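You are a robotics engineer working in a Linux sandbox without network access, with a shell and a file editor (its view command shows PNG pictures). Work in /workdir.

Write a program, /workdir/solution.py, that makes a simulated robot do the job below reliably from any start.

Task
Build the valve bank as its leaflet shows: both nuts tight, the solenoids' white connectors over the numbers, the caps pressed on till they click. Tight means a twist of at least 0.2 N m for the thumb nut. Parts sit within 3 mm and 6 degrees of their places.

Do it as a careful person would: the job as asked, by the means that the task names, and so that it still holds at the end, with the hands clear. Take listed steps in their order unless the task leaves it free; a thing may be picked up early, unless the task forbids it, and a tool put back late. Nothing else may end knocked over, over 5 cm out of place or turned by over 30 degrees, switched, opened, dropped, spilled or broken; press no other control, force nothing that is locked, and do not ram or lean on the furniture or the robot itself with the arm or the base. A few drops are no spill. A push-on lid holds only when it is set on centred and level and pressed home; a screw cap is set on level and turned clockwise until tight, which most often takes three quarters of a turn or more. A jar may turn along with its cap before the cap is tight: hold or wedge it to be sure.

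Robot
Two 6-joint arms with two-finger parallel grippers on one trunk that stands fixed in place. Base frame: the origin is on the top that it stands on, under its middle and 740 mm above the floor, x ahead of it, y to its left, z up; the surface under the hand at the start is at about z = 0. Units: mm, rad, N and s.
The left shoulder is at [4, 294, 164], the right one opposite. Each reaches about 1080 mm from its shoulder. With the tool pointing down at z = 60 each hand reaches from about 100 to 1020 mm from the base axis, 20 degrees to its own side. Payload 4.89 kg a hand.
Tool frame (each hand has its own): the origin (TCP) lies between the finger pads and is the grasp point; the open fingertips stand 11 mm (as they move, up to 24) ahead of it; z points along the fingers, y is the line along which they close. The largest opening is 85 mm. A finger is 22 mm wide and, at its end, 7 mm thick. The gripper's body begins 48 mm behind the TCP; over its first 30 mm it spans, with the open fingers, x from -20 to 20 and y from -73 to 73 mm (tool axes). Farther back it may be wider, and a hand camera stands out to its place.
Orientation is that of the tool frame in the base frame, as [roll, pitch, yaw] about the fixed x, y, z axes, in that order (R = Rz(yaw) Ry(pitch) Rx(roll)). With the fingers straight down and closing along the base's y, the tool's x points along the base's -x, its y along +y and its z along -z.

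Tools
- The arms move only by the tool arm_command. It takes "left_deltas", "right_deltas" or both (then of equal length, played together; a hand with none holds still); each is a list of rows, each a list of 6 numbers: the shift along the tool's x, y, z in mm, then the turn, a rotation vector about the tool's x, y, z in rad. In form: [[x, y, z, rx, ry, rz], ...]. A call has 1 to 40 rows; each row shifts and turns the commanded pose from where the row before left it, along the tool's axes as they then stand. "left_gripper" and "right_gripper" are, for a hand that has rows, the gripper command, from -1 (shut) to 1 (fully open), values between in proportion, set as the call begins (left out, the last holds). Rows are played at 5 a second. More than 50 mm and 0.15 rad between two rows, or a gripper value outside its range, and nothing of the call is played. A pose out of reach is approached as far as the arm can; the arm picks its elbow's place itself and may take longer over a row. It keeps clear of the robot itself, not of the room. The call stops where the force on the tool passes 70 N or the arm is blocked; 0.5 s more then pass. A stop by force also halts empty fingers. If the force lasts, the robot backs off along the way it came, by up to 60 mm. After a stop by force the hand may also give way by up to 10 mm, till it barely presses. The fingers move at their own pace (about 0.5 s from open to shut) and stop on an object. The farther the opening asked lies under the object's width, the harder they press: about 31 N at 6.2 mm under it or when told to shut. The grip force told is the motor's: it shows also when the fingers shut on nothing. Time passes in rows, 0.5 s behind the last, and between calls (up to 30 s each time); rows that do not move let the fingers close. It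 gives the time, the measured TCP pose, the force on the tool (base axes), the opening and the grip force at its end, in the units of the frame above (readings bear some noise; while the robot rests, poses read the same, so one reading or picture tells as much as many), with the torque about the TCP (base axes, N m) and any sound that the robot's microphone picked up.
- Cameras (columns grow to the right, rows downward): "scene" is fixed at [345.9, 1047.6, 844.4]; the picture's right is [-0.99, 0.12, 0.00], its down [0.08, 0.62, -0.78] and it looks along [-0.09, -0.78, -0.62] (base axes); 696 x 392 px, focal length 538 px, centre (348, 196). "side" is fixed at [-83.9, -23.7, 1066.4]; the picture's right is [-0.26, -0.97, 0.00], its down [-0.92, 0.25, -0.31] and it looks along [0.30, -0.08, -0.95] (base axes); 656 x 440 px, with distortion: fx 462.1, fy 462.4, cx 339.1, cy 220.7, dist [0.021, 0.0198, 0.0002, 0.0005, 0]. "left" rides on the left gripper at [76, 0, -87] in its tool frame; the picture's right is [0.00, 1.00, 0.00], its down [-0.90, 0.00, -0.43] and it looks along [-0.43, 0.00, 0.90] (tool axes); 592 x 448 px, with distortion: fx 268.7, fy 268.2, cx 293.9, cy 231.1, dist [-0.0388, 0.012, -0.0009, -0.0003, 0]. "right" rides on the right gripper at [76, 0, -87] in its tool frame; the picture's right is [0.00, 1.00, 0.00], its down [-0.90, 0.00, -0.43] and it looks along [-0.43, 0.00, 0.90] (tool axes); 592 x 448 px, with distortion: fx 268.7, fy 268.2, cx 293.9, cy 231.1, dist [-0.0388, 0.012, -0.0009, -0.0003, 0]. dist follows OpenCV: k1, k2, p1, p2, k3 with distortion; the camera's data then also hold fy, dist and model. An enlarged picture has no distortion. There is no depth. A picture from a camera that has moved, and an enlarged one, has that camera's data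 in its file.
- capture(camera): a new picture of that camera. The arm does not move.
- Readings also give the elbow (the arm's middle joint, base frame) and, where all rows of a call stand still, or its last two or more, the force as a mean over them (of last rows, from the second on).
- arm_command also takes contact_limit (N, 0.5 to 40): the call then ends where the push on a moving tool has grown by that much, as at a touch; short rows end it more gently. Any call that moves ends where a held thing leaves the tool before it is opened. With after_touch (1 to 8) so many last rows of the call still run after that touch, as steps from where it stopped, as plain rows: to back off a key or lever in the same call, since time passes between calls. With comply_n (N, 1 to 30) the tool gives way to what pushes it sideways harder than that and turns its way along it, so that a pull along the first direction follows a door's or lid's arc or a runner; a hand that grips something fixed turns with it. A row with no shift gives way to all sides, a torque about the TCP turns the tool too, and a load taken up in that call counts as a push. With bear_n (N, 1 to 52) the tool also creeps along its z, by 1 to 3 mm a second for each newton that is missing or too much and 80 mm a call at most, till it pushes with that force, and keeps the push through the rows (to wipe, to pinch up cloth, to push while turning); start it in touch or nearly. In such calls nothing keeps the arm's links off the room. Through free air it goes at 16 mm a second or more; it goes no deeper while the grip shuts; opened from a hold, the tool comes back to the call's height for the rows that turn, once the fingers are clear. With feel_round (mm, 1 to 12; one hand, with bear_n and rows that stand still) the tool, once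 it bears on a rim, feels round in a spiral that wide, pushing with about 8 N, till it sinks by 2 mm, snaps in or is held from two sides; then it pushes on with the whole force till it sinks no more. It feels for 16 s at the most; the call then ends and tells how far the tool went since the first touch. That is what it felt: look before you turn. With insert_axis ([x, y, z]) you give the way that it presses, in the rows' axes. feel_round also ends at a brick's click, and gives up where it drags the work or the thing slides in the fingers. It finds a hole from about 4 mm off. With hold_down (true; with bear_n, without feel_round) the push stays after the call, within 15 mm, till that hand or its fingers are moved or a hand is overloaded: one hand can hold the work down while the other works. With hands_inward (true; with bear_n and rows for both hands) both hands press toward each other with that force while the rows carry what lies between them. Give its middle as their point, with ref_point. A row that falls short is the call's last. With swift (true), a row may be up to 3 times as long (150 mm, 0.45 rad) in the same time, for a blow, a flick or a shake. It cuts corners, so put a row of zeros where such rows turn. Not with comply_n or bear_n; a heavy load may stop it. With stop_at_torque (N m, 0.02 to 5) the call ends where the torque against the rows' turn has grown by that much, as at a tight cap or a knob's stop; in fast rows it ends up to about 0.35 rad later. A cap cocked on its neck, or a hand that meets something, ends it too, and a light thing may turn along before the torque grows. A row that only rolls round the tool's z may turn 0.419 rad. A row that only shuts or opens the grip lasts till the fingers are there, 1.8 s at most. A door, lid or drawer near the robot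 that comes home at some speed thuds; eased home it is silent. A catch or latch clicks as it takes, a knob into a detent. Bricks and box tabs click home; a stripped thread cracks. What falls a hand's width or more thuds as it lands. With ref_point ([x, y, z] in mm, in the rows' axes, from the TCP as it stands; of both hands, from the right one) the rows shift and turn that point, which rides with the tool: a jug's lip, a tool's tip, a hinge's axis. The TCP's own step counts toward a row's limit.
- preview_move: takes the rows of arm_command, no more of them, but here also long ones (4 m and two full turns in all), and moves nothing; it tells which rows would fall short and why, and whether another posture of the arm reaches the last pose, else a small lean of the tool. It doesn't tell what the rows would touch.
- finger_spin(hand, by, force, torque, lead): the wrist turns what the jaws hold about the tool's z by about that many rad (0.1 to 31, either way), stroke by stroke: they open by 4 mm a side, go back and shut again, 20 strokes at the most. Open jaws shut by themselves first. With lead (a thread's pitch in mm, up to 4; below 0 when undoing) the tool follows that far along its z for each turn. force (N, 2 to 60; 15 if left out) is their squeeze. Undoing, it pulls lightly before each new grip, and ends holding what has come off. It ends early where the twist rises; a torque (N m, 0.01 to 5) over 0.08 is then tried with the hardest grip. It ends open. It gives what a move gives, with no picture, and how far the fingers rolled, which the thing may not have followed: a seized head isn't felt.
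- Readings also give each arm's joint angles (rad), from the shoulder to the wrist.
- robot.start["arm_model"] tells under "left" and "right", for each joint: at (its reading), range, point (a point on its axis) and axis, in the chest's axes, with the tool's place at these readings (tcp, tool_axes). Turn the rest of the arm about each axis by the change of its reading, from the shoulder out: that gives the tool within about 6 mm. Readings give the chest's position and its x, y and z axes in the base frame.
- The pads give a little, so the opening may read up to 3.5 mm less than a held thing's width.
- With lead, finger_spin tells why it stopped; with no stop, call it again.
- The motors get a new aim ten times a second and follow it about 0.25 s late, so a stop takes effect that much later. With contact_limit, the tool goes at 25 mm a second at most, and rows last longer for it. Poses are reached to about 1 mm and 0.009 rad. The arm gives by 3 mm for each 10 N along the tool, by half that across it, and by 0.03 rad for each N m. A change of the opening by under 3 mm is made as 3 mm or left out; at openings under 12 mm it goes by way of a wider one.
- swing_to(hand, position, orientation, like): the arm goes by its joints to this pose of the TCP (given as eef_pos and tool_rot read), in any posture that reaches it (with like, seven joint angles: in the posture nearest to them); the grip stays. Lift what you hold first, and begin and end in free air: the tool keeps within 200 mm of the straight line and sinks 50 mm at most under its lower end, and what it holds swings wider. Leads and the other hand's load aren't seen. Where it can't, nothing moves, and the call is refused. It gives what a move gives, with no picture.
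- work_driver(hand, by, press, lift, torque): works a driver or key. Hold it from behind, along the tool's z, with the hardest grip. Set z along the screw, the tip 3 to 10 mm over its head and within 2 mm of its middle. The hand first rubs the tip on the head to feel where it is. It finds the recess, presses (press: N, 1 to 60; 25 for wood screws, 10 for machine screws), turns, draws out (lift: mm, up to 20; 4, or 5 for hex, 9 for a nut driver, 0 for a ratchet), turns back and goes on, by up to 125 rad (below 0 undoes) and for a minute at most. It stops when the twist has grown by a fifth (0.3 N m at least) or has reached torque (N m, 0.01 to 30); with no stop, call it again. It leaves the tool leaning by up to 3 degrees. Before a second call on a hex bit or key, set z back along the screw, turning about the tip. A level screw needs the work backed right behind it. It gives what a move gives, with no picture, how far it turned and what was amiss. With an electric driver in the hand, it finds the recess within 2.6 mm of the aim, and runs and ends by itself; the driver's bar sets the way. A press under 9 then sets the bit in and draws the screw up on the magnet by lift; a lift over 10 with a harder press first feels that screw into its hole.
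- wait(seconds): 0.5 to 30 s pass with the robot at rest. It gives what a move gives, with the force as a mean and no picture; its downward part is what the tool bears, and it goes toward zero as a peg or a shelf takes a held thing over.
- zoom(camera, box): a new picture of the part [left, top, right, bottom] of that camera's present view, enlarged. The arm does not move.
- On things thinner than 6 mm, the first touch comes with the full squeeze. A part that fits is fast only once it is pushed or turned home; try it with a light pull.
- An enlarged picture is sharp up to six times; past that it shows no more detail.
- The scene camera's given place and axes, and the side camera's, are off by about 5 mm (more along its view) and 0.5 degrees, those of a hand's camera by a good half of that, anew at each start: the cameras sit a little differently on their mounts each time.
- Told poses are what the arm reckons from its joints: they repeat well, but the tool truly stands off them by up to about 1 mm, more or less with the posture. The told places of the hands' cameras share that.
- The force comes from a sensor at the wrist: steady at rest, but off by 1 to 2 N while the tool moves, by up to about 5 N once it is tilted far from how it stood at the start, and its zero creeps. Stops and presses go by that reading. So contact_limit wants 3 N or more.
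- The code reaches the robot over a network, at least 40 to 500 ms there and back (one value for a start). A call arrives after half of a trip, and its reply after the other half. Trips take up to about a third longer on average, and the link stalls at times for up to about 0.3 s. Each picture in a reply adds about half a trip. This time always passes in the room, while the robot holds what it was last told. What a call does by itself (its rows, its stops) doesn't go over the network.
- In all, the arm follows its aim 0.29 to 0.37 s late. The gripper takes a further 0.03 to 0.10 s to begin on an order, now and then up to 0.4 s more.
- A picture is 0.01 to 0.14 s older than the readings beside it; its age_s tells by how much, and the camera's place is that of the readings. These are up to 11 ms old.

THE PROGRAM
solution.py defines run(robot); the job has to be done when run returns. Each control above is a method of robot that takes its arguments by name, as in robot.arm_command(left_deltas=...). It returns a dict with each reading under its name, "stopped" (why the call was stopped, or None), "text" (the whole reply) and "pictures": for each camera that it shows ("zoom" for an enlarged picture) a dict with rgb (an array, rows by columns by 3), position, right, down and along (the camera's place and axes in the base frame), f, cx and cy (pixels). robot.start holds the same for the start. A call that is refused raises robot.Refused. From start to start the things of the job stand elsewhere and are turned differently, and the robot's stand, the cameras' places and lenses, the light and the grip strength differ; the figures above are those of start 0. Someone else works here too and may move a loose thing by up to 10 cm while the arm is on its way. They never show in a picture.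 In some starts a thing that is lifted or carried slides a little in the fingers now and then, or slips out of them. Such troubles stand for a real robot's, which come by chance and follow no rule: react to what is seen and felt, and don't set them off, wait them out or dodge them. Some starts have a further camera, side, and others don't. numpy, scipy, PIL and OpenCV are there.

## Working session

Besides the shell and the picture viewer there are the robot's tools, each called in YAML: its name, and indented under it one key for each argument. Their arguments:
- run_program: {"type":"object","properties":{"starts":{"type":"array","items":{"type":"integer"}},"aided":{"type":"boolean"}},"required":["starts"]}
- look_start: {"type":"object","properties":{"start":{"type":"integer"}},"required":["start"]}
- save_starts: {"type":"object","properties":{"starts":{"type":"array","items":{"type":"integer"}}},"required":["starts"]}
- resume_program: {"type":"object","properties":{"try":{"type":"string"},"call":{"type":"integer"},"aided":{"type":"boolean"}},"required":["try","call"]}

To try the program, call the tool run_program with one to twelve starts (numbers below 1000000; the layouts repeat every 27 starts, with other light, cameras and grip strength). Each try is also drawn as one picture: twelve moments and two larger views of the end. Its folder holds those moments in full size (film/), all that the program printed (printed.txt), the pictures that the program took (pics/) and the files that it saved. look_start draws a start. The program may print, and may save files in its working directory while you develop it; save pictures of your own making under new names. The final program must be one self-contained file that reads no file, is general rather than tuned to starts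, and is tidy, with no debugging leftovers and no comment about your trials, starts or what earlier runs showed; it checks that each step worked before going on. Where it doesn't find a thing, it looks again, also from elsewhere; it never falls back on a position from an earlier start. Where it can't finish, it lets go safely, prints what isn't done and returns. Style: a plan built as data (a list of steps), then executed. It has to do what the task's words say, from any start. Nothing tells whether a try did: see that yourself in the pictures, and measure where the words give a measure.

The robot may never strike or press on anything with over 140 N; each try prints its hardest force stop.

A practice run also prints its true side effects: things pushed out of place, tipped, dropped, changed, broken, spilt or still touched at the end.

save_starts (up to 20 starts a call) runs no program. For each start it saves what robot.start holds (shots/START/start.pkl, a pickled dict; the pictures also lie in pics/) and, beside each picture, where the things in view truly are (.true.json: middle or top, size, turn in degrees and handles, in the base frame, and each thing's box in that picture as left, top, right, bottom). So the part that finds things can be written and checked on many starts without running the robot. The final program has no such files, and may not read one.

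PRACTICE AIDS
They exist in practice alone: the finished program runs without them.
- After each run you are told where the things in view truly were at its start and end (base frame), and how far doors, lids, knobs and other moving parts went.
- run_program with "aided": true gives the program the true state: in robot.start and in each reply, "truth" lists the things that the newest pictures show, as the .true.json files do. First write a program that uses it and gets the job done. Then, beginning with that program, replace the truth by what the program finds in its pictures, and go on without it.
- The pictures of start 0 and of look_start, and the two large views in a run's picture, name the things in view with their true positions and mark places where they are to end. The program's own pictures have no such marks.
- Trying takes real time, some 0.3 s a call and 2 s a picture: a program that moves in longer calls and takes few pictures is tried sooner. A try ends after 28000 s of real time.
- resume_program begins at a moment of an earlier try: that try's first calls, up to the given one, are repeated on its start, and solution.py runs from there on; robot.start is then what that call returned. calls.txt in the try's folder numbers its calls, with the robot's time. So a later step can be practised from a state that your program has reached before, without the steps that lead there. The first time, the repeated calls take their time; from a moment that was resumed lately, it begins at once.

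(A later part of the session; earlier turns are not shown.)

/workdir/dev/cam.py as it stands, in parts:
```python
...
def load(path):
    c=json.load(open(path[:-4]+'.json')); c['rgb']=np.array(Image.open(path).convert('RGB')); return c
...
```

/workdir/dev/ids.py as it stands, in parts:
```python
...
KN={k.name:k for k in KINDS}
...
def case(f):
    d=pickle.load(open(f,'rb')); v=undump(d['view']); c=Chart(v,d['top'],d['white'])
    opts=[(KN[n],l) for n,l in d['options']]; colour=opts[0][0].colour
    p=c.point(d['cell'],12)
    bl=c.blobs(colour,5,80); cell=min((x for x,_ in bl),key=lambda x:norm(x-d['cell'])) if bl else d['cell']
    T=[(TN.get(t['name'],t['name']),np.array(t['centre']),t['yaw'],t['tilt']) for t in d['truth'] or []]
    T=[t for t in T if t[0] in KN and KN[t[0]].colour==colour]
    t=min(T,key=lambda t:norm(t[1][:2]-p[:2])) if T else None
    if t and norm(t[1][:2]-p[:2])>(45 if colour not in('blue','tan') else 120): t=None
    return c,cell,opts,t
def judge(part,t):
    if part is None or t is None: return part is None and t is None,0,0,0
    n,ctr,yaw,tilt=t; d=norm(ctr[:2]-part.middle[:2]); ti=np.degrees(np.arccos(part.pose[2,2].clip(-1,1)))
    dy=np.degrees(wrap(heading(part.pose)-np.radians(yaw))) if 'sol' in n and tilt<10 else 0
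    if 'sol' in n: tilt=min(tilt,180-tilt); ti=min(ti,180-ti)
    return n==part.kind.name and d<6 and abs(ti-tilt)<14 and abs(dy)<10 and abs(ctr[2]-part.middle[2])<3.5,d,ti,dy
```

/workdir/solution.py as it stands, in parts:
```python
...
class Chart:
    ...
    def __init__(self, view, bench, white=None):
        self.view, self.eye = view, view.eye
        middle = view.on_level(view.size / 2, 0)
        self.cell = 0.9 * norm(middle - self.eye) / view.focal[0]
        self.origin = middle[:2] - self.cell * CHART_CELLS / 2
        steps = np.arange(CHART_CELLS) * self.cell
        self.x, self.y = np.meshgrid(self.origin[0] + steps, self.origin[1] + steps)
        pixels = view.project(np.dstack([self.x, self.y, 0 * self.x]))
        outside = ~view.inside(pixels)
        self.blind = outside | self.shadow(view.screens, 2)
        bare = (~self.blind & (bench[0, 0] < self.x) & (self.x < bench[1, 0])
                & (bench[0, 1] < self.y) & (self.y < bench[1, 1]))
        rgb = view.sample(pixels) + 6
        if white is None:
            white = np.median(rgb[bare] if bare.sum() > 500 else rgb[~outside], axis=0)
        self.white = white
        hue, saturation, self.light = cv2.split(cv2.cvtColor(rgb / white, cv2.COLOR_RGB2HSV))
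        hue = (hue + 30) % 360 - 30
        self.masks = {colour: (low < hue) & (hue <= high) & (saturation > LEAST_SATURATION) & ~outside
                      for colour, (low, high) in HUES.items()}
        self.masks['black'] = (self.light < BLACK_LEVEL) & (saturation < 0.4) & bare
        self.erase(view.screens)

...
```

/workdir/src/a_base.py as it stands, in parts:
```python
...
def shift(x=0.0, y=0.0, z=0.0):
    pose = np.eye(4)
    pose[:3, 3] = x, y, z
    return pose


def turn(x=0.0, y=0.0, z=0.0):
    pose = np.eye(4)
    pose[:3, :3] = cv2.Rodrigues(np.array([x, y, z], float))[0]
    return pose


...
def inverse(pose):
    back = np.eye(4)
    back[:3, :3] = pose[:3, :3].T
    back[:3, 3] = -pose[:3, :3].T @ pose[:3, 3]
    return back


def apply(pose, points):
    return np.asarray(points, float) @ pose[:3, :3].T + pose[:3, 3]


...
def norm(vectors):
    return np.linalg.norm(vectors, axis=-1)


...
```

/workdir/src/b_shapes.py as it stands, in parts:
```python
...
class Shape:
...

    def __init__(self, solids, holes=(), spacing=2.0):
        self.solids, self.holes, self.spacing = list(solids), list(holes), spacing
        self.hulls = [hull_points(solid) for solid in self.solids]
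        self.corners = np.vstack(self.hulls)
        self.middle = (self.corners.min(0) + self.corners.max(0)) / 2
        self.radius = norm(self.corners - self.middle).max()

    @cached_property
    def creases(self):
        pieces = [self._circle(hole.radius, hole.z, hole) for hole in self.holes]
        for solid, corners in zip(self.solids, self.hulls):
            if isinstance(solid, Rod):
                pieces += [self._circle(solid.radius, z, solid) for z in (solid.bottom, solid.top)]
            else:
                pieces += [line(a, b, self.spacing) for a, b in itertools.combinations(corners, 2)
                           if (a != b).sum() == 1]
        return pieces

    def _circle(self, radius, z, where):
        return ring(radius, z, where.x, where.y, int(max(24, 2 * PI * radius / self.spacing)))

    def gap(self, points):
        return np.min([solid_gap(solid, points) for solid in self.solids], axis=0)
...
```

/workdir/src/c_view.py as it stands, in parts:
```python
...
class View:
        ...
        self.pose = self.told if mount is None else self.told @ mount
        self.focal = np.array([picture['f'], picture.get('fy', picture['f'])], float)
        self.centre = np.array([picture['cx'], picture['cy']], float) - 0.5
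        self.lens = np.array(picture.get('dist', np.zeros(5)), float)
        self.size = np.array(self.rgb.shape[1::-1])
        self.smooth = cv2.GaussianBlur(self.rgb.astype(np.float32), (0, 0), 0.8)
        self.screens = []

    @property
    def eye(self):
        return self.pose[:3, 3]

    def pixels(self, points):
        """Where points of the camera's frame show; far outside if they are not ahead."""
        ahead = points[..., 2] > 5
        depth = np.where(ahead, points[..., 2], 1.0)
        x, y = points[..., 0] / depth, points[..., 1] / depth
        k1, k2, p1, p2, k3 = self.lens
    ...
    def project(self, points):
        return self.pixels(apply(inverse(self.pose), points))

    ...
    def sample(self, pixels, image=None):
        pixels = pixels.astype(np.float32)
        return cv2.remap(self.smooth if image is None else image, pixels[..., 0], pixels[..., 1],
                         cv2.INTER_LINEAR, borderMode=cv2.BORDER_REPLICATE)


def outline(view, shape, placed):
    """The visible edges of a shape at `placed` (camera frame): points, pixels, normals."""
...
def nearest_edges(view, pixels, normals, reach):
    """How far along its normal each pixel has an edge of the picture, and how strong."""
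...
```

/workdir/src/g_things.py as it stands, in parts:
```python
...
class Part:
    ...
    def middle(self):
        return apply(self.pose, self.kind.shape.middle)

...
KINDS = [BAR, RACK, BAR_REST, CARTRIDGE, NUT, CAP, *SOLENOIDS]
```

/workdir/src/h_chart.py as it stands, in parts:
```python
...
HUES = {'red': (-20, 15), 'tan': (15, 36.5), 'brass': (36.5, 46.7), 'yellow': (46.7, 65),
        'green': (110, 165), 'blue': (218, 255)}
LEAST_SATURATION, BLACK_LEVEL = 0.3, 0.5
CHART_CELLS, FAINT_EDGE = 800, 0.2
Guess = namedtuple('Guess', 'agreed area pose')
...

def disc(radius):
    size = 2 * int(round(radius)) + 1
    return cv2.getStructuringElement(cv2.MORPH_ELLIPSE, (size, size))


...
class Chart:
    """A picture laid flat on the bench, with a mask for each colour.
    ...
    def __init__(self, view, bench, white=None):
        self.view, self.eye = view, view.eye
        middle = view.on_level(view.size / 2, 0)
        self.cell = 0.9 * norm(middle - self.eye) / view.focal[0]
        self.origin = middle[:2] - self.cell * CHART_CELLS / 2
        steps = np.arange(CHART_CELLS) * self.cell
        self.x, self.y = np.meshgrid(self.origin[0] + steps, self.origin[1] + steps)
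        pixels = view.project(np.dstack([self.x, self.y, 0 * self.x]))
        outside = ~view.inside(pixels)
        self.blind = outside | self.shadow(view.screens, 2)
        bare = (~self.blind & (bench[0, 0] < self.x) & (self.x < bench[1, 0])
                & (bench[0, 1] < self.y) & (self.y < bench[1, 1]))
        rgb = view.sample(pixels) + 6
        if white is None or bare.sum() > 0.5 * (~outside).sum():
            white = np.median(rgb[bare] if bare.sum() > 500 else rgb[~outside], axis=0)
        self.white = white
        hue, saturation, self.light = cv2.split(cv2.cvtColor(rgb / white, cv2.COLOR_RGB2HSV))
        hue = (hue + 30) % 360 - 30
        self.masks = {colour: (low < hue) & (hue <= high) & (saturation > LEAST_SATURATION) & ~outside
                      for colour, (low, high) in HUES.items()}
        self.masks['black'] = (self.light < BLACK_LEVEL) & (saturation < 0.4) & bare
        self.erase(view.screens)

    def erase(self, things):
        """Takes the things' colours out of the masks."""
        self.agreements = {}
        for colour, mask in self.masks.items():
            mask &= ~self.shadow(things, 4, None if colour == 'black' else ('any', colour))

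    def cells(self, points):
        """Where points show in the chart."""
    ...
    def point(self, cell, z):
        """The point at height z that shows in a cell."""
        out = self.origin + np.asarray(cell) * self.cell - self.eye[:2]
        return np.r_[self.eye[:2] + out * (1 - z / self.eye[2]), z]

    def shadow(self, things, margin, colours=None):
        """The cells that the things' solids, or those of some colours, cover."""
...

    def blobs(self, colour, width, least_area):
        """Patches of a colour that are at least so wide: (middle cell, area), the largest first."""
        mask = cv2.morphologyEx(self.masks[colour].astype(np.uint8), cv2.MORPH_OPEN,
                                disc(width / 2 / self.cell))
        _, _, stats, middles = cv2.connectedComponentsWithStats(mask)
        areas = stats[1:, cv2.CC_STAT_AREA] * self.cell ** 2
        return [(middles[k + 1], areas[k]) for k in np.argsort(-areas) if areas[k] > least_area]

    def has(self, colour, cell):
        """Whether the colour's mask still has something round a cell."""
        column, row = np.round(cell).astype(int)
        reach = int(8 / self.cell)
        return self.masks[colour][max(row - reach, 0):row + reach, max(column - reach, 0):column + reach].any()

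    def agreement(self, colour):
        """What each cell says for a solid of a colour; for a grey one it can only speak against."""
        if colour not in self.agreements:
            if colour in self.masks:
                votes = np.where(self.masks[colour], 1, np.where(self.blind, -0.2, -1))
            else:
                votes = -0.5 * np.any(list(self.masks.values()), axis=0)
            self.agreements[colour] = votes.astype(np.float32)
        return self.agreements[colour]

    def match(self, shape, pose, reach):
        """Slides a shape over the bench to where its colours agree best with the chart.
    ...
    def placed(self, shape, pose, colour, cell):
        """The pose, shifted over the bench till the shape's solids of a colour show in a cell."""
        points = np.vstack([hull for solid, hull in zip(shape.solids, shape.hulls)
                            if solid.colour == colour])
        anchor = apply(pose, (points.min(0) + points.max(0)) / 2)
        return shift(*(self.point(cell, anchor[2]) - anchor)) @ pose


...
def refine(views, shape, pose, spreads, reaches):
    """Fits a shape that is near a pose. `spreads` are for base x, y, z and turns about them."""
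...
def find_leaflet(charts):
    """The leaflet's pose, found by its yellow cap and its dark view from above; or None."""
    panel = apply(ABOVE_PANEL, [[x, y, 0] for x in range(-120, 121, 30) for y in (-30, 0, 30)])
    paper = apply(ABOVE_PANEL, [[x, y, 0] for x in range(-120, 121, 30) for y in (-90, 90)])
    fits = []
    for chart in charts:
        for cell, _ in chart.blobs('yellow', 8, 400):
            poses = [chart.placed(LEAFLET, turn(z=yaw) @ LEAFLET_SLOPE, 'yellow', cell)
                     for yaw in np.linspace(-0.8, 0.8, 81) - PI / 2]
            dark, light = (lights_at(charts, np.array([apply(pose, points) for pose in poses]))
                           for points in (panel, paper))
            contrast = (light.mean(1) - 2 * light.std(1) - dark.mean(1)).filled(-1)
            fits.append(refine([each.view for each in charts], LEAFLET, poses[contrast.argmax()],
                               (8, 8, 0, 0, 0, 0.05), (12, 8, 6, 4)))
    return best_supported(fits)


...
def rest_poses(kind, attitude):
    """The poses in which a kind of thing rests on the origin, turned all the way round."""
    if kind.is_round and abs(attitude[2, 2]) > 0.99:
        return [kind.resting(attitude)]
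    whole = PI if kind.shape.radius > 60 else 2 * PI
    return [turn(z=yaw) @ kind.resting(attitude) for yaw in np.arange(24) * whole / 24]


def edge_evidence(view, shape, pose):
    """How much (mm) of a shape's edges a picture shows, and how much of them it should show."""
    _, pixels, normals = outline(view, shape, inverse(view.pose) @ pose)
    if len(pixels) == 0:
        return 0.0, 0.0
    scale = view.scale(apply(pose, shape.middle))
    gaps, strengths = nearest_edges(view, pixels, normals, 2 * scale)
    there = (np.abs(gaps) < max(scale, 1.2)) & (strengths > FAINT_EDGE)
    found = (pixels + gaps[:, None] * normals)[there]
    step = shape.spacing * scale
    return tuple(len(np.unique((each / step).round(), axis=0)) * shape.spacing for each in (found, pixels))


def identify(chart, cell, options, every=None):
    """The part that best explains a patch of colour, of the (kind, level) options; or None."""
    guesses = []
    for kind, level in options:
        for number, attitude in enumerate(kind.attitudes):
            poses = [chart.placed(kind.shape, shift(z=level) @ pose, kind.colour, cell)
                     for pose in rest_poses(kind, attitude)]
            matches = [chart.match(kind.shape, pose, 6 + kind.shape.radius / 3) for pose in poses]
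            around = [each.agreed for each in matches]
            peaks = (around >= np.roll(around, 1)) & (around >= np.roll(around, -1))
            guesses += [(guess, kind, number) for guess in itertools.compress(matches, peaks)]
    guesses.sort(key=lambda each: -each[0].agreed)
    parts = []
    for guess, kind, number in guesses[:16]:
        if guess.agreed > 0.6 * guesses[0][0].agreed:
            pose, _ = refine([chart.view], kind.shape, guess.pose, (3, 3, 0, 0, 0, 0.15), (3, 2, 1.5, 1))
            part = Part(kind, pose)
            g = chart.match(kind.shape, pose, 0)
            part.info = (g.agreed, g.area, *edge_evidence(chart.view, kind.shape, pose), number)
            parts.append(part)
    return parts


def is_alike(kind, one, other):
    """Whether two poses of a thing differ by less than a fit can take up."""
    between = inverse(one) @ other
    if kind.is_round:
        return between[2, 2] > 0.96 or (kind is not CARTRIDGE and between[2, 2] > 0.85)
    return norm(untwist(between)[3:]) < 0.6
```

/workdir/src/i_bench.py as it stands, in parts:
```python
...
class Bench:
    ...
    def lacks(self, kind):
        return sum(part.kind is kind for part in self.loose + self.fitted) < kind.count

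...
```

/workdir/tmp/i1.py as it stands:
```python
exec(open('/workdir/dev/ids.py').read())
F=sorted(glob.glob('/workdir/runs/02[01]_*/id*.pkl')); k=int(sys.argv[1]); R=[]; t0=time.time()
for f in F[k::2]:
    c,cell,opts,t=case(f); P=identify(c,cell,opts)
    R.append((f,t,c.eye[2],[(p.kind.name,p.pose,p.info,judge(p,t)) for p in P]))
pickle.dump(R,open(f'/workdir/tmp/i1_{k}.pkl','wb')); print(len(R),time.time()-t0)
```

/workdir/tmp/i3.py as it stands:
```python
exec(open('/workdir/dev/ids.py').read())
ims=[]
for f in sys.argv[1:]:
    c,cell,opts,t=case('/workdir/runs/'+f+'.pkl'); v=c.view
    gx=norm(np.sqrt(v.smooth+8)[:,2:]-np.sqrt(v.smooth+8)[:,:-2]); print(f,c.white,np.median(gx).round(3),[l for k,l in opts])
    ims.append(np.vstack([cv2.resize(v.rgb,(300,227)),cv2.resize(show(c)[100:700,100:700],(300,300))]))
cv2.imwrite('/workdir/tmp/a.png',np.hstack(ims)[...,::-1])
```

View /workdir/tmp/a.png

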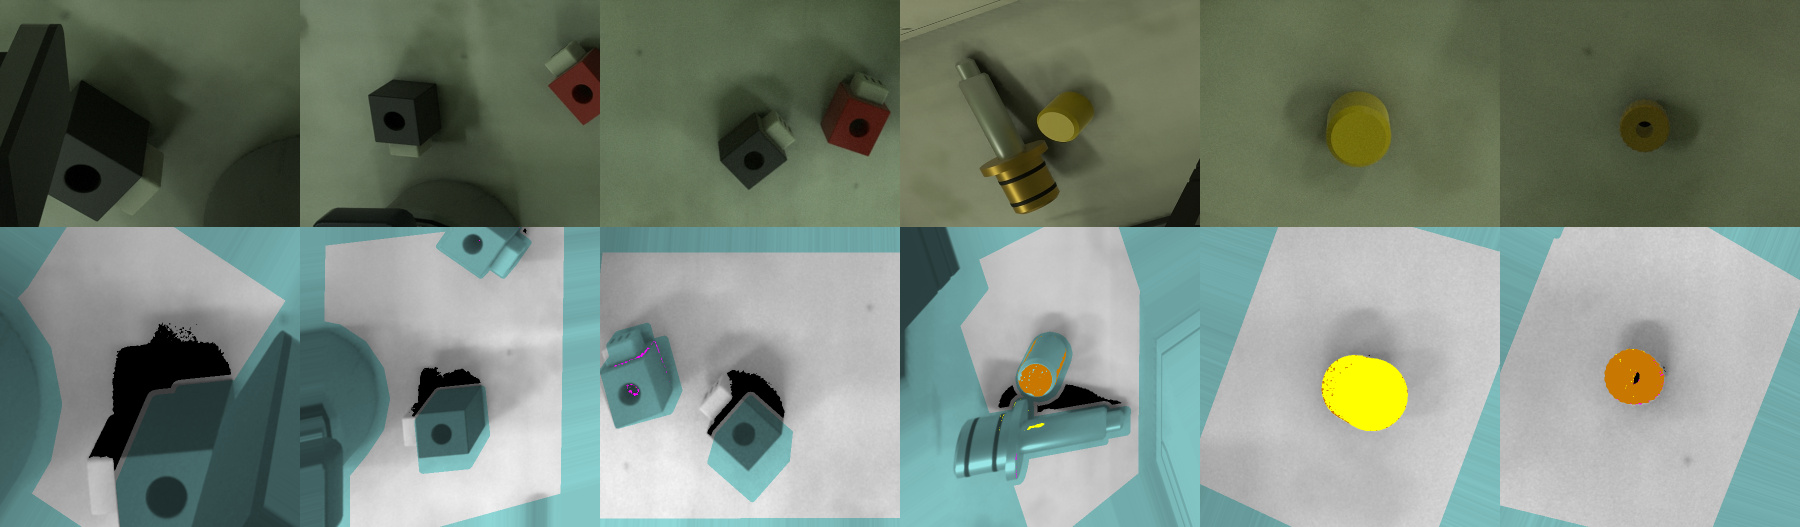

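```bash
cd /workdir && python3 - <<'E'
def sub(f,a,b):
    s=open(f).read(); assert s.count(a)>=1,(f,a); open(f,'w').write(s.replace(a,b,1))
f='src/h_chart.py'
sub(f,"LEAST_SATURATION,","# A gleam can make brass look yellow, and the reverse.\nKINDRED = {'brass': ('brass', 'yellow'), 'yellow': ('brass', 'yellow')}\nLEAST_SATURATION,")
sub(f,"def disc(radius):","def kindred(colour):\n    return KINDRED.get(colour, (colour,))\n\n\ndef disc(radius):")
sub(f,"('any', colour))\n\n    def cells","('any', *kindred(colour)))\n\n    def mask(self, colours):\n        return np.any([self.masks[colour] for colour in colours], axis=0)\n\n    def cells")
sub(f,'''    def blobs(self, colour, width, least_area):
        """Patches of a colour that are at least so wide: (middle cell, area), the largest first."""
        mask = cv2.morphologyEx(self.masks[colour].astype(np.uint8), cv2.MORPH_OPEN,
                                disc(width / 2 / self.cell))''','''    def blobs(self, colours, width, least_area):
        """The middle cells of the patches of some colours that are so wide, the largest first."""
        mask = cv2.morphologyEx(self.mask(colours).astype(np.uint8), cv2.MORPH_OPEN,
                                disc(width / 2 / self.cell))''')
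sub(f,"[(middles[k + 1], areas[k]) for k","[middles[k + 1] for k")
sub(f,"for cell, _ in chart.blobs('yellow', 8, 400)","for cell in chart.blobs(['yellow'], 8, 400)")
sub(f,'''    def has(self, colour, cell):
        """Whether the colour's mask still has something round a cell."""
        column, row = np.round(cell).astype(int)
        reach = int(8 / self.cell)
        return self.masks[colour][max(row - reach, 0):row + reach, max(column - reach, 0):column + reach].any()
''','''    def has(self, colours, cell):
        """Whether the masks of some colours still have something round a cell."""
        (left, top), (right, bottom) = (np.maximum(cell + way * 8 / self.cell, 0).astype(int) for way in (-1, 1))
        return self.mask(colours)[top:bottom, left:right].mean() > 0.2
''')
sub(f,"votes = np.where(self.masks[colour], 1, np.where(self.blind, -0.2, -1))","votes = np.select([self.masks[colour], self.mask(kindred(colour)), self.blind],\n                                  [1, 0.4, -0.2], -1)")
sub(f,"votes = -0.5 * np.any(list(self.masks.values()), axis=0)","votes = -0.5 * self.mask(HUES)")
sub(f,"part.info = (g.agreed, g.area, *edge_evidence(chart.view, kind.shape, pose), number)","part.info = (g.agreed, g.area, edge_evidence(chart.view, kind.shape, pose), number)")
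s=open(f).read(); a=s.index("    there = (np.abs(gaps)"); b=s.index("def identify")
s=s[:a]+"    return pixels, normals, gaps, strengths, scale, shape.spacing\n\n\n"+s[b:]
s=s.replace("    if len(pixels) == 0:\n        return 0.0, 0.0","    if len(pixels) == 0:\n        return None")
open(f,'w').write(s)
sub('src/c_view.py','''    @property
    def eye(self):''','''    @cached_property
    def grain(self):
        """The slope that noise alone gives the picture, as `nearest_edges` measures it."""
        root = np.sqrt(self.smooth + 8)
        return np.median(norm(root[:, 2:] - root[:, :-2]))

    @property
    def eye(self):''')
sub('dev/ids.py',"""    opts=[(KN[n],l) for n,l in d['options']]; colour=opts[0][0].colour
    p=c.point(d['cell'],12)
    bl=c.blobs(colour,5,80); cell=min((x for x,_ in bl),""","""    colour=KN[d['options'][0][0]].colour; cs=kindred(colour); p=c.point(d['cell'],12)
    opts=[(k,l) for k in KINDS if k.colour in cs for l in sorted({l for n,l in d['options']})]
    v.screens=[(sh,P) for sh,P in v.screens if not(sh.solids[0].colour in cs and sh.radius<130 and sh.solids[0].colour!='any' and len(sh.solids)<5 and norm(apply(P,sh.middle)[:2]-p[:2])<40)]; c=Chart(v,d['top'],d['white'])
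    bl=c.blobs(cs,5,80); cell=min(bl,""")
sub('dev/ids.py',"KN[t[0]].colour==colour]","KN[t[0]].colour in cs]")
sub('tmp/i1.py',"R.append((f,t,c.eye[2],","R.append((f,t,(c.eye[2],c.view.grain),")
E
cat > tmp/i2.py <<'E'
import pickle,numpy as np
np.set_printoptions(suppress=True,precision=2,linewidth=200)
R=sum((pickle.load(open(f'/workdir/tmp/i1_{k}.pkl','rb')) for k in(0,1)),[])
def edges(e,grain,th,tol,uniq):
    if e is None: return 0,0
    px,n,g,s,sc,sp=e
    w=np.clip((s/grain-th)/th+.5,0,1)*(np.abs(g)<max(tol*sc,1.2))
    if not uniq: return w.sum()*sp,len(w)*sp
    d=np.linalg.norm(px[:,None]-px,axis=-1); share=1/np.maximum(1,np.clip(1-d/(sp*sc),0,1).sum(1))
    return (w*share).sum()*sp,share.sum()*sp
def table(th,tol,uniq): return [(f,t,z,[(p[0],p[1],(p[2][0],p[2][1],*edges(p[2][2],z[1],th,tol,uniq),p[2][3]),p[3]) for p in P]) for f,t,z,P in R]
def merit(i,we,lam,prior,A):
    ag,area,found,pred,num=i
    return ag/A+we*(found-lam*pred)/np.sqrt(A)/10-prior*(num>0)
def ev(T,we,lam,prior,show=False):
    bad=0;marg=[]
    for f,t,z,P in T:
        if t is None or not P: continue
        A=max(p[2][0] for p in P)
        if A<=0: continue
        S=sorted(P,key=lambda p:-merit(p[2],we,lam,prior,A)); ok=[p for p in S if p[3][0]]
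        no=[p for p in S if not p[3][0]]
        if ok and no: marg.append(merit(ok[0][2],we,lam,prior,A)-merit(no[0][2],we,lam,prior,A))
        if not S[0][3][0]:
            bad+=1
            if show: print(f[14:],round(z[0]),t[0],t[3],'| best',S[0][0],np.round(S[0][3][1:],0),np.round(S[0][2]),'| ok',ok and np.round(ok[0][2]))
    return bad,np.percentile(marg,[2,5,10,25,50]).round(2).tolist()
if __name__=='__main__':
  for th,tol,uniq in ((2,1,1),(3,1,1),(4,1,1),(6,1,1),(3,.6,1),(4,.6,1),(4,1,0)):
    T=table(th,tol,uniq)
    print(th,tol,uniq,[ev(T,1,lam,0) for lam in (.5,.7)])
  ev(table(4,1,1),1,.6,0,True)
E
export OMP_NUM_THREADS=1; python3 tmp/i1.py 0 & python3 tmp/i1.py 1; wait; python3 tmp/i2.py
```

```text
117 99.20124793052673
118 99.34076142311096
2 1 1 [(16, [-0.01, -0.0, 0.0, 0.03, 0.12]), (6, [0.01, 0.02, 0.02, 0.04, 0.14])]
3 1 1 [(3, [0.02, 0.03, 0.04, 0.06, 0.15]), (4, [0.02, 0.03, 0.06, 0.07, 0.17])]
4 1 1 [(3, [0.03, 0.04, 0.05, 0.06, 0.17]), (4, [0.03, 0.04, 0.07, 0.09, 0.19])]
6 1 1 [(3, [0.04, 0.05, 0.06, 0.07, 0.17]), (4, [0.04, 0.05, 0.07, 0.09, 0.19])]
3 0.6 1 [(4, [0.02, 0.03, 0.04, 0.06, 0.17]), (4, [0.03, 0.05, 0.06, 0.08, 0.18])]
4 0.6 1 [(5, [0.03, 0.05, 0.05, 0.07, 0.18]), (5, [0.03, 0.06, 0.07, 0.09, 0.19])]
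4 1 0 [(4, [0.04, 0.05, 0.09, 0.11, 0.26]), (4, [0.03, 0.05, 0.09, 0.16, 0.28])]
021_start8/id026.pkl 242 black solenoid 0 | best black solenoid [ 5. 90.  4.] [ 441. 1818.   91.  197.    2.] | ok []
020_start24/id011.pkl 520 cartridge 0 | best cartridge [6. 0. 0.] [ 918. 1079.  212.  269.    0.] | ok []
021_start8/id017.pkl 522 black solenoid 0 | best black solenoid [  19.   90. -180.] [1854. 2266.  105.  254.    3.] | ok []
```

```bash
cd /workdir && python3 - <<'E'
def sub(f,a,b):
    s=open(f).read(); assert s.count(a)>=1,(f,a); open(f,'w').write(s.replace(a,b,1))
f='src/h_chart.py'
s=open(f).read(); a=s.index("def edge_evidence"); b=s.index("def is_alike")
s=s[:a]+'''def edge_evidence(view, shape, pose):
    """The length (mm) of a shape's edges that a picture shows, less that which it lacks."""
    _, pixels, normals = outline(view, shape, inverse(view.pose) @ pose)
    if len(pixels) == 0:
        return 0.0
    scale = view.scale(apply(pose, shape.middle))
    gaps, strengths = nearest_edges(view, pixels, normals, 2 * scale)
    there = np.clip(strengths / view.grain / 4 - 0.5, 0, 1) * (np.abs(gaps) < max(scale, 1.2))
    return (there - 0.55).sum() * shape.spacing


def identify(chart, cell, options):
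    """The part that best explains a patch of colour, of the (kind, level) options; or None."""
    guesses = []
    for kind, level in options:
        for attitude in kind.attitudes:
            poses = [chart.placed(kind.shape, shift(z=level) @ pose, kind.colour, cell)
                     for pose in rest_poses(kind, attitude)]
            matches = [chart.match(kind.shape, pose, 6 + kind.shape.radius / 3) for pose in poses]
            around = [each.agreed for each in matches]
            peaks = (around >= np.roll(around, 1)) & (around >= np.roll(around, -1))
            guesses += [(guess, kind) for guess in itertools.compress(matches, peaks)]
    guesses.sort(key=lambda each: -each[0].agreed)
    most, best, found = guesses[0][0].agreed, -np.inf, None
    for guess, kind in guesses[:20]:
        if guess.agreed > max(0.6 * most, 0.3 * guess.area):
            pose, _ = refine([chart.view], kind.shape, guess.pose, (3, 3, 0, 0, 0, 0.15), (3, 2, 1.5, 1))
            guess = chart.match(kind.shape, pose, 0)
            edges = edge_evidence(chart.view, kind.shape, pose) / np.sqrt(most) / 10
            score = guess.agreed / most + edges + 0.04 * (pose[2, 2] > 0.99)
            if score > best:
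                best, found = score, Part(kind, pose, guess.agreed / guess.area + edges)
    return found if found and found.merit > LEAST_MERIT else None
'''
s=s.replace("CHART_CELLS, FAINT_EDGE = 800, 0.2","CHART_CELLS, LEAST_MERIT = 800, 0.5")
open(f,'w').write(s)
E
cat > tmp/i1.py <<'E'
exec(open('/workdir/dev/ids.py').read())
LEAST_MERIT=-9
F=sorted(glob.glob(sys.argv[2])); k=int(sys.argv[1]); R=[]; t0=time.time()
for f in F[k::2]:
    c,cell,opts,t=case(f); p=identify(c,cell,opts); j=judge(p,t)
    if not j[0]: print(f[5:],round(c.eye[2]),t and (t[0],t[3]),'->',p and (p.kind.name,p.middle.round(),round(float(p.merit),2)),np.round(j[1:]))
    elif p: R.append((p.kind.name,p.merit,j[1],c.eye[2]))
for n in KN:
    x=np.array([r[1:] for r in R if r[0]==n])
    if len(x): print(n,len(x),'merit',np.percentile(x[:,0],[0,10,50]),'err near',x[x[:,2]<300,1].max(initial=0).round(1),'far',x[:,1].max().round(1))
print(len(R),time.time()-t0)
E
export OMP_NUM_THREADS=1; python3 tmp/i1.py 0 'runs/02[01]_*/id*.pkl' >tmp/o0 & python3 tmp/i1.py 1 'runs/02[01]_*/id*.pkl'; wait; cat tmp/o0; python3 tmp/i3.py 021_start8/id026 021_start8/id017 020_start24/id013 021_start25/id024
```

```text
020_start12/id001.pkl 520 None -> ('rack', array([326., 310.,  10.]), 1.19) [0 0 0]
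020_start2/id001.pkl 520 None -> ('rack', array([328., 298.,  10.]), 1.23) [0 0 0]
020_start24/id001.pkl 520 None -> ('rack', array([327., 197.,  10.]), 1.2) [0 0 0]
020_start24/id011.pkl 520 ('cartridge', 0) -> ('cartridge', array([339.,  25.,  38.]), 1.17) [6. 0. 0.]
021_start14/id001.pkl 515 None -> ('rack', array([276., 297.,  10.]), 1.21) [0 0 0]
021_start14/id017.pkl 235 ('bar rest', 0) -> None [0 0 0]
021_start14/id025.pkl 236 ('clamp bar', 0) -> None [0 0 0]
021_start20/id014.pkl 238 ('bar rest', 0) -> None [0 0 0]
021_start21/id001.pkl 516 None -> ('rack', array([327., 197.,  10.]), 1.24) [0 0 0]
021_start21/id015.pkl 236 ('bar rest', 0) -> None [0 0 0]
021_start23/id001.pkl 517 None -> ('rack', array([325., 197.,  10.]), 1.19) [0 0 0]
021_start8/id001.pkl 519 None -> ('rack', array([328., 296.,  10.]), 1.22) [0 0 0]
021_start8/id017.pkl 522 ('black solenoid', 0) -> ('black solenoid', array([100.,  -2.,  16.]), 0.66) [8. 0. 1.]
021_start8/id023.pkl 244 ('cartridge', 0) -> ('cartridge', array([220., 141.,  39.]), 1.53) [3. 0. 0.]
clamp bar 5 merit [1.27 1.33 1.46] err near 1.0 far 1.9
cartridge 28 merit [1.24 1.31 1.44] err near 1.7 far 2.7
thumb nut 15 merit [1.14 1.18 1.24] err near 0.9 far 3.4
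cap 22 merit [1.11 1.17 1.21] err near 1.6 far 3.2
red solenoid 7 merit [1.29 1.29 1.37] err near 1.5 far 3.3
black solenoid 13 merit [1.08 1.21 1.37] err near 1.3 far 2.5
green solenoid 4 merit [0.99 1.04 1.16] err near 0.5 far 3.4
94 104.50346827507019
020_start15/id001.pkl 519 None -> ('rack', array([328., 296.,  10.]), 1.15) [0 0 0]
021_start14/id014.pkl 235 ('bar rest', 0) -> None [0 0 0]
021_start14/id026.pkl 236 ('bar rest', 0) -> None [0 0 0]
021_start20/id001.pkl 519 None -> ('rack', array([329., 297.,  10.]), 1.22) [0 0 0]
021_start20/id017.pkl 240 ('bar rest', 0) -> None [0 0 0]
021_start21/id014.pkl 236 ('bar rest', 0) -> None [0 0 0]
021_start21/id020.pkl 236 ('bar rest', 0) -> None [0 0 0]
021_start23/id016.pkl 237 ('bar rest', 0) -> None [0 0 0]
021_start23/id022.pkl 237 ('bar rest', 0) -> None [0 0 0]
021_start25/id001.pkl 516 None -> ('rack', array([327., 247.,  10.]), 1.24) [0 0 0]
021_start25/id013.pkl 236 ('bar rest', 0) -> None [0 0 0]
021_start8/id020.pkl 244 ('bar rest', 0) -> None [0 0 0]
021_start8/id026.pkl 242 ('black solenoid', 0) -> ('black solenoid', array([107.,   5.,  23.]), 0.19) [ 5. 90.  4.]
021_start8/id028.pkl 243 ('bar rest', 0) -> None [0 0 0]
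clamp bar 10 merit [1.28 1.34 1.4 ] err near 1.0 far 1.8
cartridge 27 merit [1.15 1.23 1.44] err near 2.1 far 2.6
thumb nut 13 merit [1.11 1.19 1.26] err near 0.9 far 4.3
cap 23 merit [0.96 1.17 1.23] err near 1.5 far 2.9
red solenoid 8 merit [1.05 1.18 1.35] err near 0.3 far 4.4
black solenoid 4 merit [1.26 1.29 1.38] err near 1.0 far 2.2
green solenoid 10 merit [0.94 1.01 1.18] err near 1.2 far 3.3
95 102.73602509498596
021_start8/id026 [69.9  79.93 61.82] 0.087 [0.0]
021_start8/id017 [ 96.93 110.11  85.95] 0.075 [0.0]
020_start24/id013 [ 99.75 115.23  87.64] 0.107 [0.0]
021_start25/id024 [117.03 123.39  94.91] 0.044 [0.0, 0.0, 0.0]
```

View /workdir/tmp/a.png

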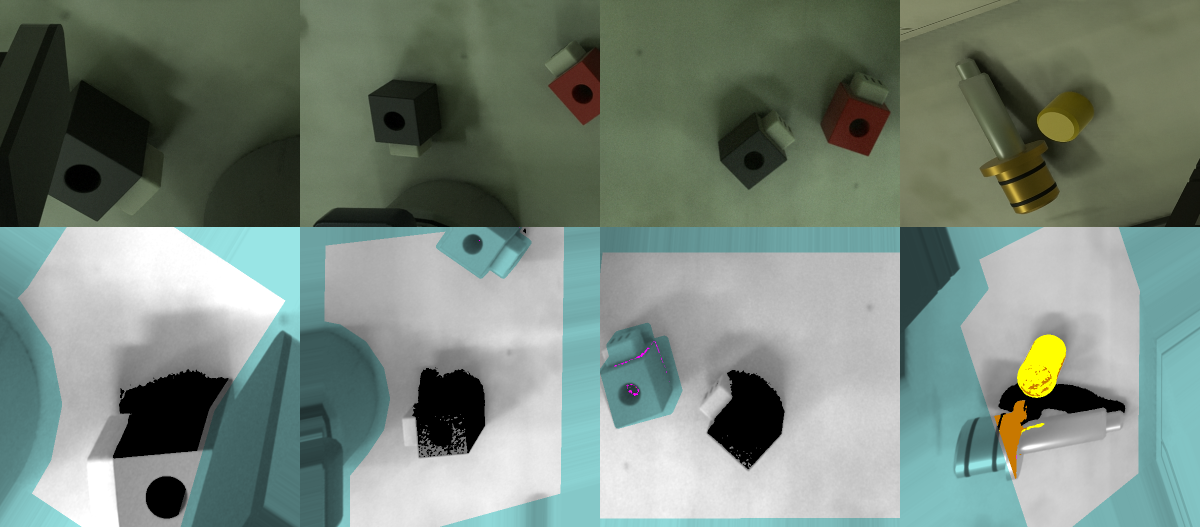

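```bash
cd /workdir && cat > tmp/i4.py <<'E'
exec(open('/workdir/dev/ids.py').read())
for f in sorted(glob.glob('runs/02[01]_*/id*.pkl')):
    d=pickle.load(open(f,'rb'))
    if d['options'][0][0]!='black solenoid': continue
    c,cell,opts,t=case(f)
    if not t: continue
    v=c.view; P=shift(*t[1][:2],0)@turn(z=np.radians(t[2]))@shift(y=6)
    top=v.sample(v.project(apply(P,[[[x,y,32] for x in(-9,9) for y in(-11,11)]])))[0]+6
    rgb=v.sample(v.project(np.dstack([c.x,c.y,0*c.x])))+6
    sh=~c.shadow([(SOL,P)],4)&~c.blind
    w=np.percentile(rgb[sh],75,axis=0); L=rgb[sh].mean(1); dark=rgb[sh][L<np.percentile(L,2)].mean(0)
    tp=np.median(top,axis=0)
    print(f[5:],round(c.eye[2]),'wide',d['white'].round(),'loc/wide',(w/d['white']).mean().round(2),'top',tp/d['white'],'shadow',dark/d['white'],'b/g',(tp/d['white'])[2]/(tp/d['white'])[1]//.01,(dark/d['white'])[2]/(dark/d['white'])[1]//.01)
E
python3 tmp/i4.py
```

```text
020_start12/id011.pkl 520 wide [148. 151. 112.] loc/wide 1.15 top [0.35 0.35 0.37] shadow [0.49 0.5  0.48] b/g 106.0 95.0
020_start15/id011.pkl 519 wide [169. 181. 140.] loc/wide 0.9 top [0.22 0.22 0.23] shadow [0.46 0.47 0.44] b/g 104.0 92.0
020_start2/id011.pkl 520 wide [147. 152. 113.] loc/wide 0.81 top [0.19 0.19 0.18] shadow [0.51 0.52 0.48] b/g 95.0 91.0
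020_start24/id009.pkl 520 wide [138. 157. 123.] loc/wide 0.77 top [0.18 0.18 0.18] shadow [0.45 0.45 0.42] b/g 95.0 92.0
020_start24/id013.pkl 520 wide [120. 137. 106.] loc/wide 0.94 top [0.36 0.36 0.39] shadow [0.49 0.49 0.44] b/g 106.0 90.0
021_start14/id011.pkl 515 wide [113. 122.  93.] loc/wide 1.11 top [0.4  0.4  0.43] shadow [0.56 0.56 0.55] b/g 108.0 97.0
021_start14/id027.pkl 236 wide [111. 120.  92.] loc/wide 1.07 top [0.35 0.35 0.37] shadow [0.49 0.49 0.47] b/g 105.0 96.0
021_start20/id011.pkl 519 wide [136. 145. 113.] loc/wide 0.79 top [0.18 0.18 0.19] shadow [0.35 0.38 0.34] b/g 102.0 87.0
021_start21/id011.pkl 516 wide [154. 158. 118.] loc/wide 0.88 top [0.24 0.24 0.24] shadow [0.57 0.57 0.56] b/g 100.0 96.0
021_start21/id028.pkl 236 wide [154. 157. 116.] loc/wide 0.81 top [0.25 0.26 0.26] shadow [0.5  0.51 0.5 ] b/g 101.0 97.0
021_start23/id011.pkl 517 wide [144. 157. 119.] loc/wide 0.9 top [0.24 0.25 0.25] shadow [0.59 0.6  0.57] b/g 100.0 96.0
021_start23/id033.pkl 235 wide [147. 159. 120.] loc/wide 0.74 top [0.24 0.24 0.25] shadow [0.4  0.41 0.38] b/g 103.0 92.0
021_start25/id011.pkl 516 wide [117. 124.  96.] loc/wide 0.99 top [0.25 0.26 0.26] shadow [0.69 0.69 0.66] b/g 98.0 96.0
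021_start25/id028.pkl 237 wide [103. 110.  84.] loc/wide 1.01 top [0.25 0.26 0.26] shadow [0.59 0.59 0.55] b/g 99.0 94.0
021_start8/id011.pkl 519 wide [120. 134. 104.] loc/wide 1.07 top [0.25 0.26 0.26] shadow [0.46 0.48 0.42] b/g 102.0 89.0
021_start8/id015.pkl 522 wide [116. 132. 103.] loc/wide 0.98 top [0.28 0.28 0.3 ] shadow [0.4  0.41 0.37] b/g 105.0 90.0
021_start8/id017.pkl 522 wide [108. 123.  97.] loc/wide 1.05 top [0.41 0.41 0.44] shadow [0.42 0.43 0.39] b/g 106.0 89.0
021_start8/id026.pkl 242 wide [109. 123.  97.] loc/wide 0.87 top [0.44 0.44 0.48] shadow [0.34 0.36 0.32] b/g 108.0 89.0
021_start8/id029.pkl 243 wide [108. 123.  96.] loc/wide 1.07 top [0.25 0.26 0.28] shadow [0.41 0.42 0.38] b/g 106.0 90.0
```

```bash
cd /workdir && python3 - <<'E'
def sub(f,a,b):
    s=open(f).read(); assert s.count(a)>=1,(f,a); open(f,'w').write(s.replace(a,b,1))
f='src/h_chart.py'
sub(f,"if white is None or bare.sum() > 0.5 * (~outside).sum():","if white is None:")
sub(f,"""        self.masks['black'] = (self.light < BLACK_LEVEL) & (saturation < 0.4) & bare
""","""        # Black plastic is a little bluer than the bench, a shadow a little warmer.
        bluish = (rgb[..., 2] / white[2]) / (rgb[..., 1] / white[1]) - 1
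        self.masks['black'] = (self.light < BLACK_LEVEL + np.minimum(1.5 * bluish, 0.1)) & (saturation < 0.4) & bare
""")
sub(f,"""                votes = np.select([self.masks[colour], self.mask(kindred(colour)), self.blind],
                                  [1, 0.4, -0.2], -1)""","""                covered = self.blind | self.mask(self.masks)
                votes = np.select([self.masks[colour], self.mask(kindred(colour)), covered], [1, 0.4, -0.2], -1)""")
sub(f,"LEAST_MERIT = 800, 0.5","LEAST_MERIT = 800, 0.7")
sub('tmp/i1.py',"if not j[0]:","if not j[0] and opts[0][0].colour!='tan':")
E
export OMP_NUM_THREADS=1; python3 tmp/i1.py 0 'runs/02[01]_*/id*.pkl' >tmp/o0 & python3 tmp/i1.py 1 'runs/02[01]_*/id*.pkl'; wait; cat tmp/o0; cat tmp/p1.py | head -30
```

```text
020_start24/id011.pkl 520 ('cartridge', 0) -> ('cartridge', array([339.,  25.,  38.]), 1.17) [6. 0. 0.]
021_start14/id025.pkl 236 ('clamp bar', 0) -> None [0 0 0]
021_start8/id023.pkl 244 ('cartridge', 0) -> ('cartridge', array([220., 141.,  39.]), 1.53) [3. 0. 0.]
clamp bar 5 merit [1.29 1.35 1.47] err near 1.0 far 1.9
rack 7 merit [1.2  1.21 1.23] err near 0.0 far 0.0
cartridge 28 merit [1.24 1.35 1.45] err near 1.7 far 2.7
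thumb nut 15 merit [1.18 1.19 1.27] err near 0.9 far 3.4
cap 22 merit [0.93 1.19 1.23] err near 1.6 far 3.2
red solenoid 7 merit [1.32 1.33 1.39] err near 1.5 far 3.3
black solenoid 14 merit [1.25 1.27 1.38] err near 1.3 far 2.5
green solenoid 4 merit [0.99 1.05 1.18] err near 0.5 far 3.4
102 104.4008526802063
clamp bar 10 merit [0.87 1.26 1.43] err near 1.0 far 1.8
rack 3 merit [1.18 1.19 1.24] err near 0.0 far 0.0
cartridge 27 merit [1.15 1.24 1.44] err near 2.1 far 2.6
thumb nut 13 merit [1.1  1.18 1.27] err near 0.9 far 4.3
cap 23 merit [0.94 1.17 1.23] err near 1.5 far 2.9
red solenoid 8 merit [1.05 1.19 1.36] err near 0.3 far 4.5
black solenoid 5 merit [0.84 1.04 1.37] err near 1.5 far 2.2
green solenoid 10 merit [0.95 1.03 1.19] err near 1.2 far 3.3
99 102.47279763221741
exec(open('/workdir/dev/sv.py').read())
for s in SS:
    V=views(s,False); t=[time.time()]
    C=[Chart(v,np.array([[-45,-520],[400,700]])) for v in V[:3]]; t.append(time.time())
    M=find_manifold(C); t.append(time.time()); M0=np.load(f'tmp/M{s}.npy')
    print(s,[None if m is None else untwist(inverse(M0)@m)[[0,1]].round() for m in [find_manifold([c]) for c in C]])
    C=[Chart(v,np.array([[-45,-520],[400,700]])) for v in views(s)]
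    print('   ',[[sum((chart.masks[colour] & chart.shadow([(FITTINGS, way)], 1, [colour])).sum() for chart in C[4:]).item() for colour in ('brass','blue')] for way in (M0,M0@turn(z=PI))])
    C=C[:3];L=find_leaflet(C); t.append(time.time()); fx=find_cartons(C); w=find_wall(C,(150,fx-30)); t.append(time.time())
    Lt=[t for t in truth(s) if 'leaflet' in t['name']][0]
    print('   ',untwist(inverse(M0)@M)[[0,1,5]],L[:2,3]+[97.5,0]-Lt['centre'][:2],round(np.degrees(heading(L))-Lt['yaw'],1),round(fx-M0[0,3]-215),round(w-(M0[1,3]-597)),np.diff(t))
```

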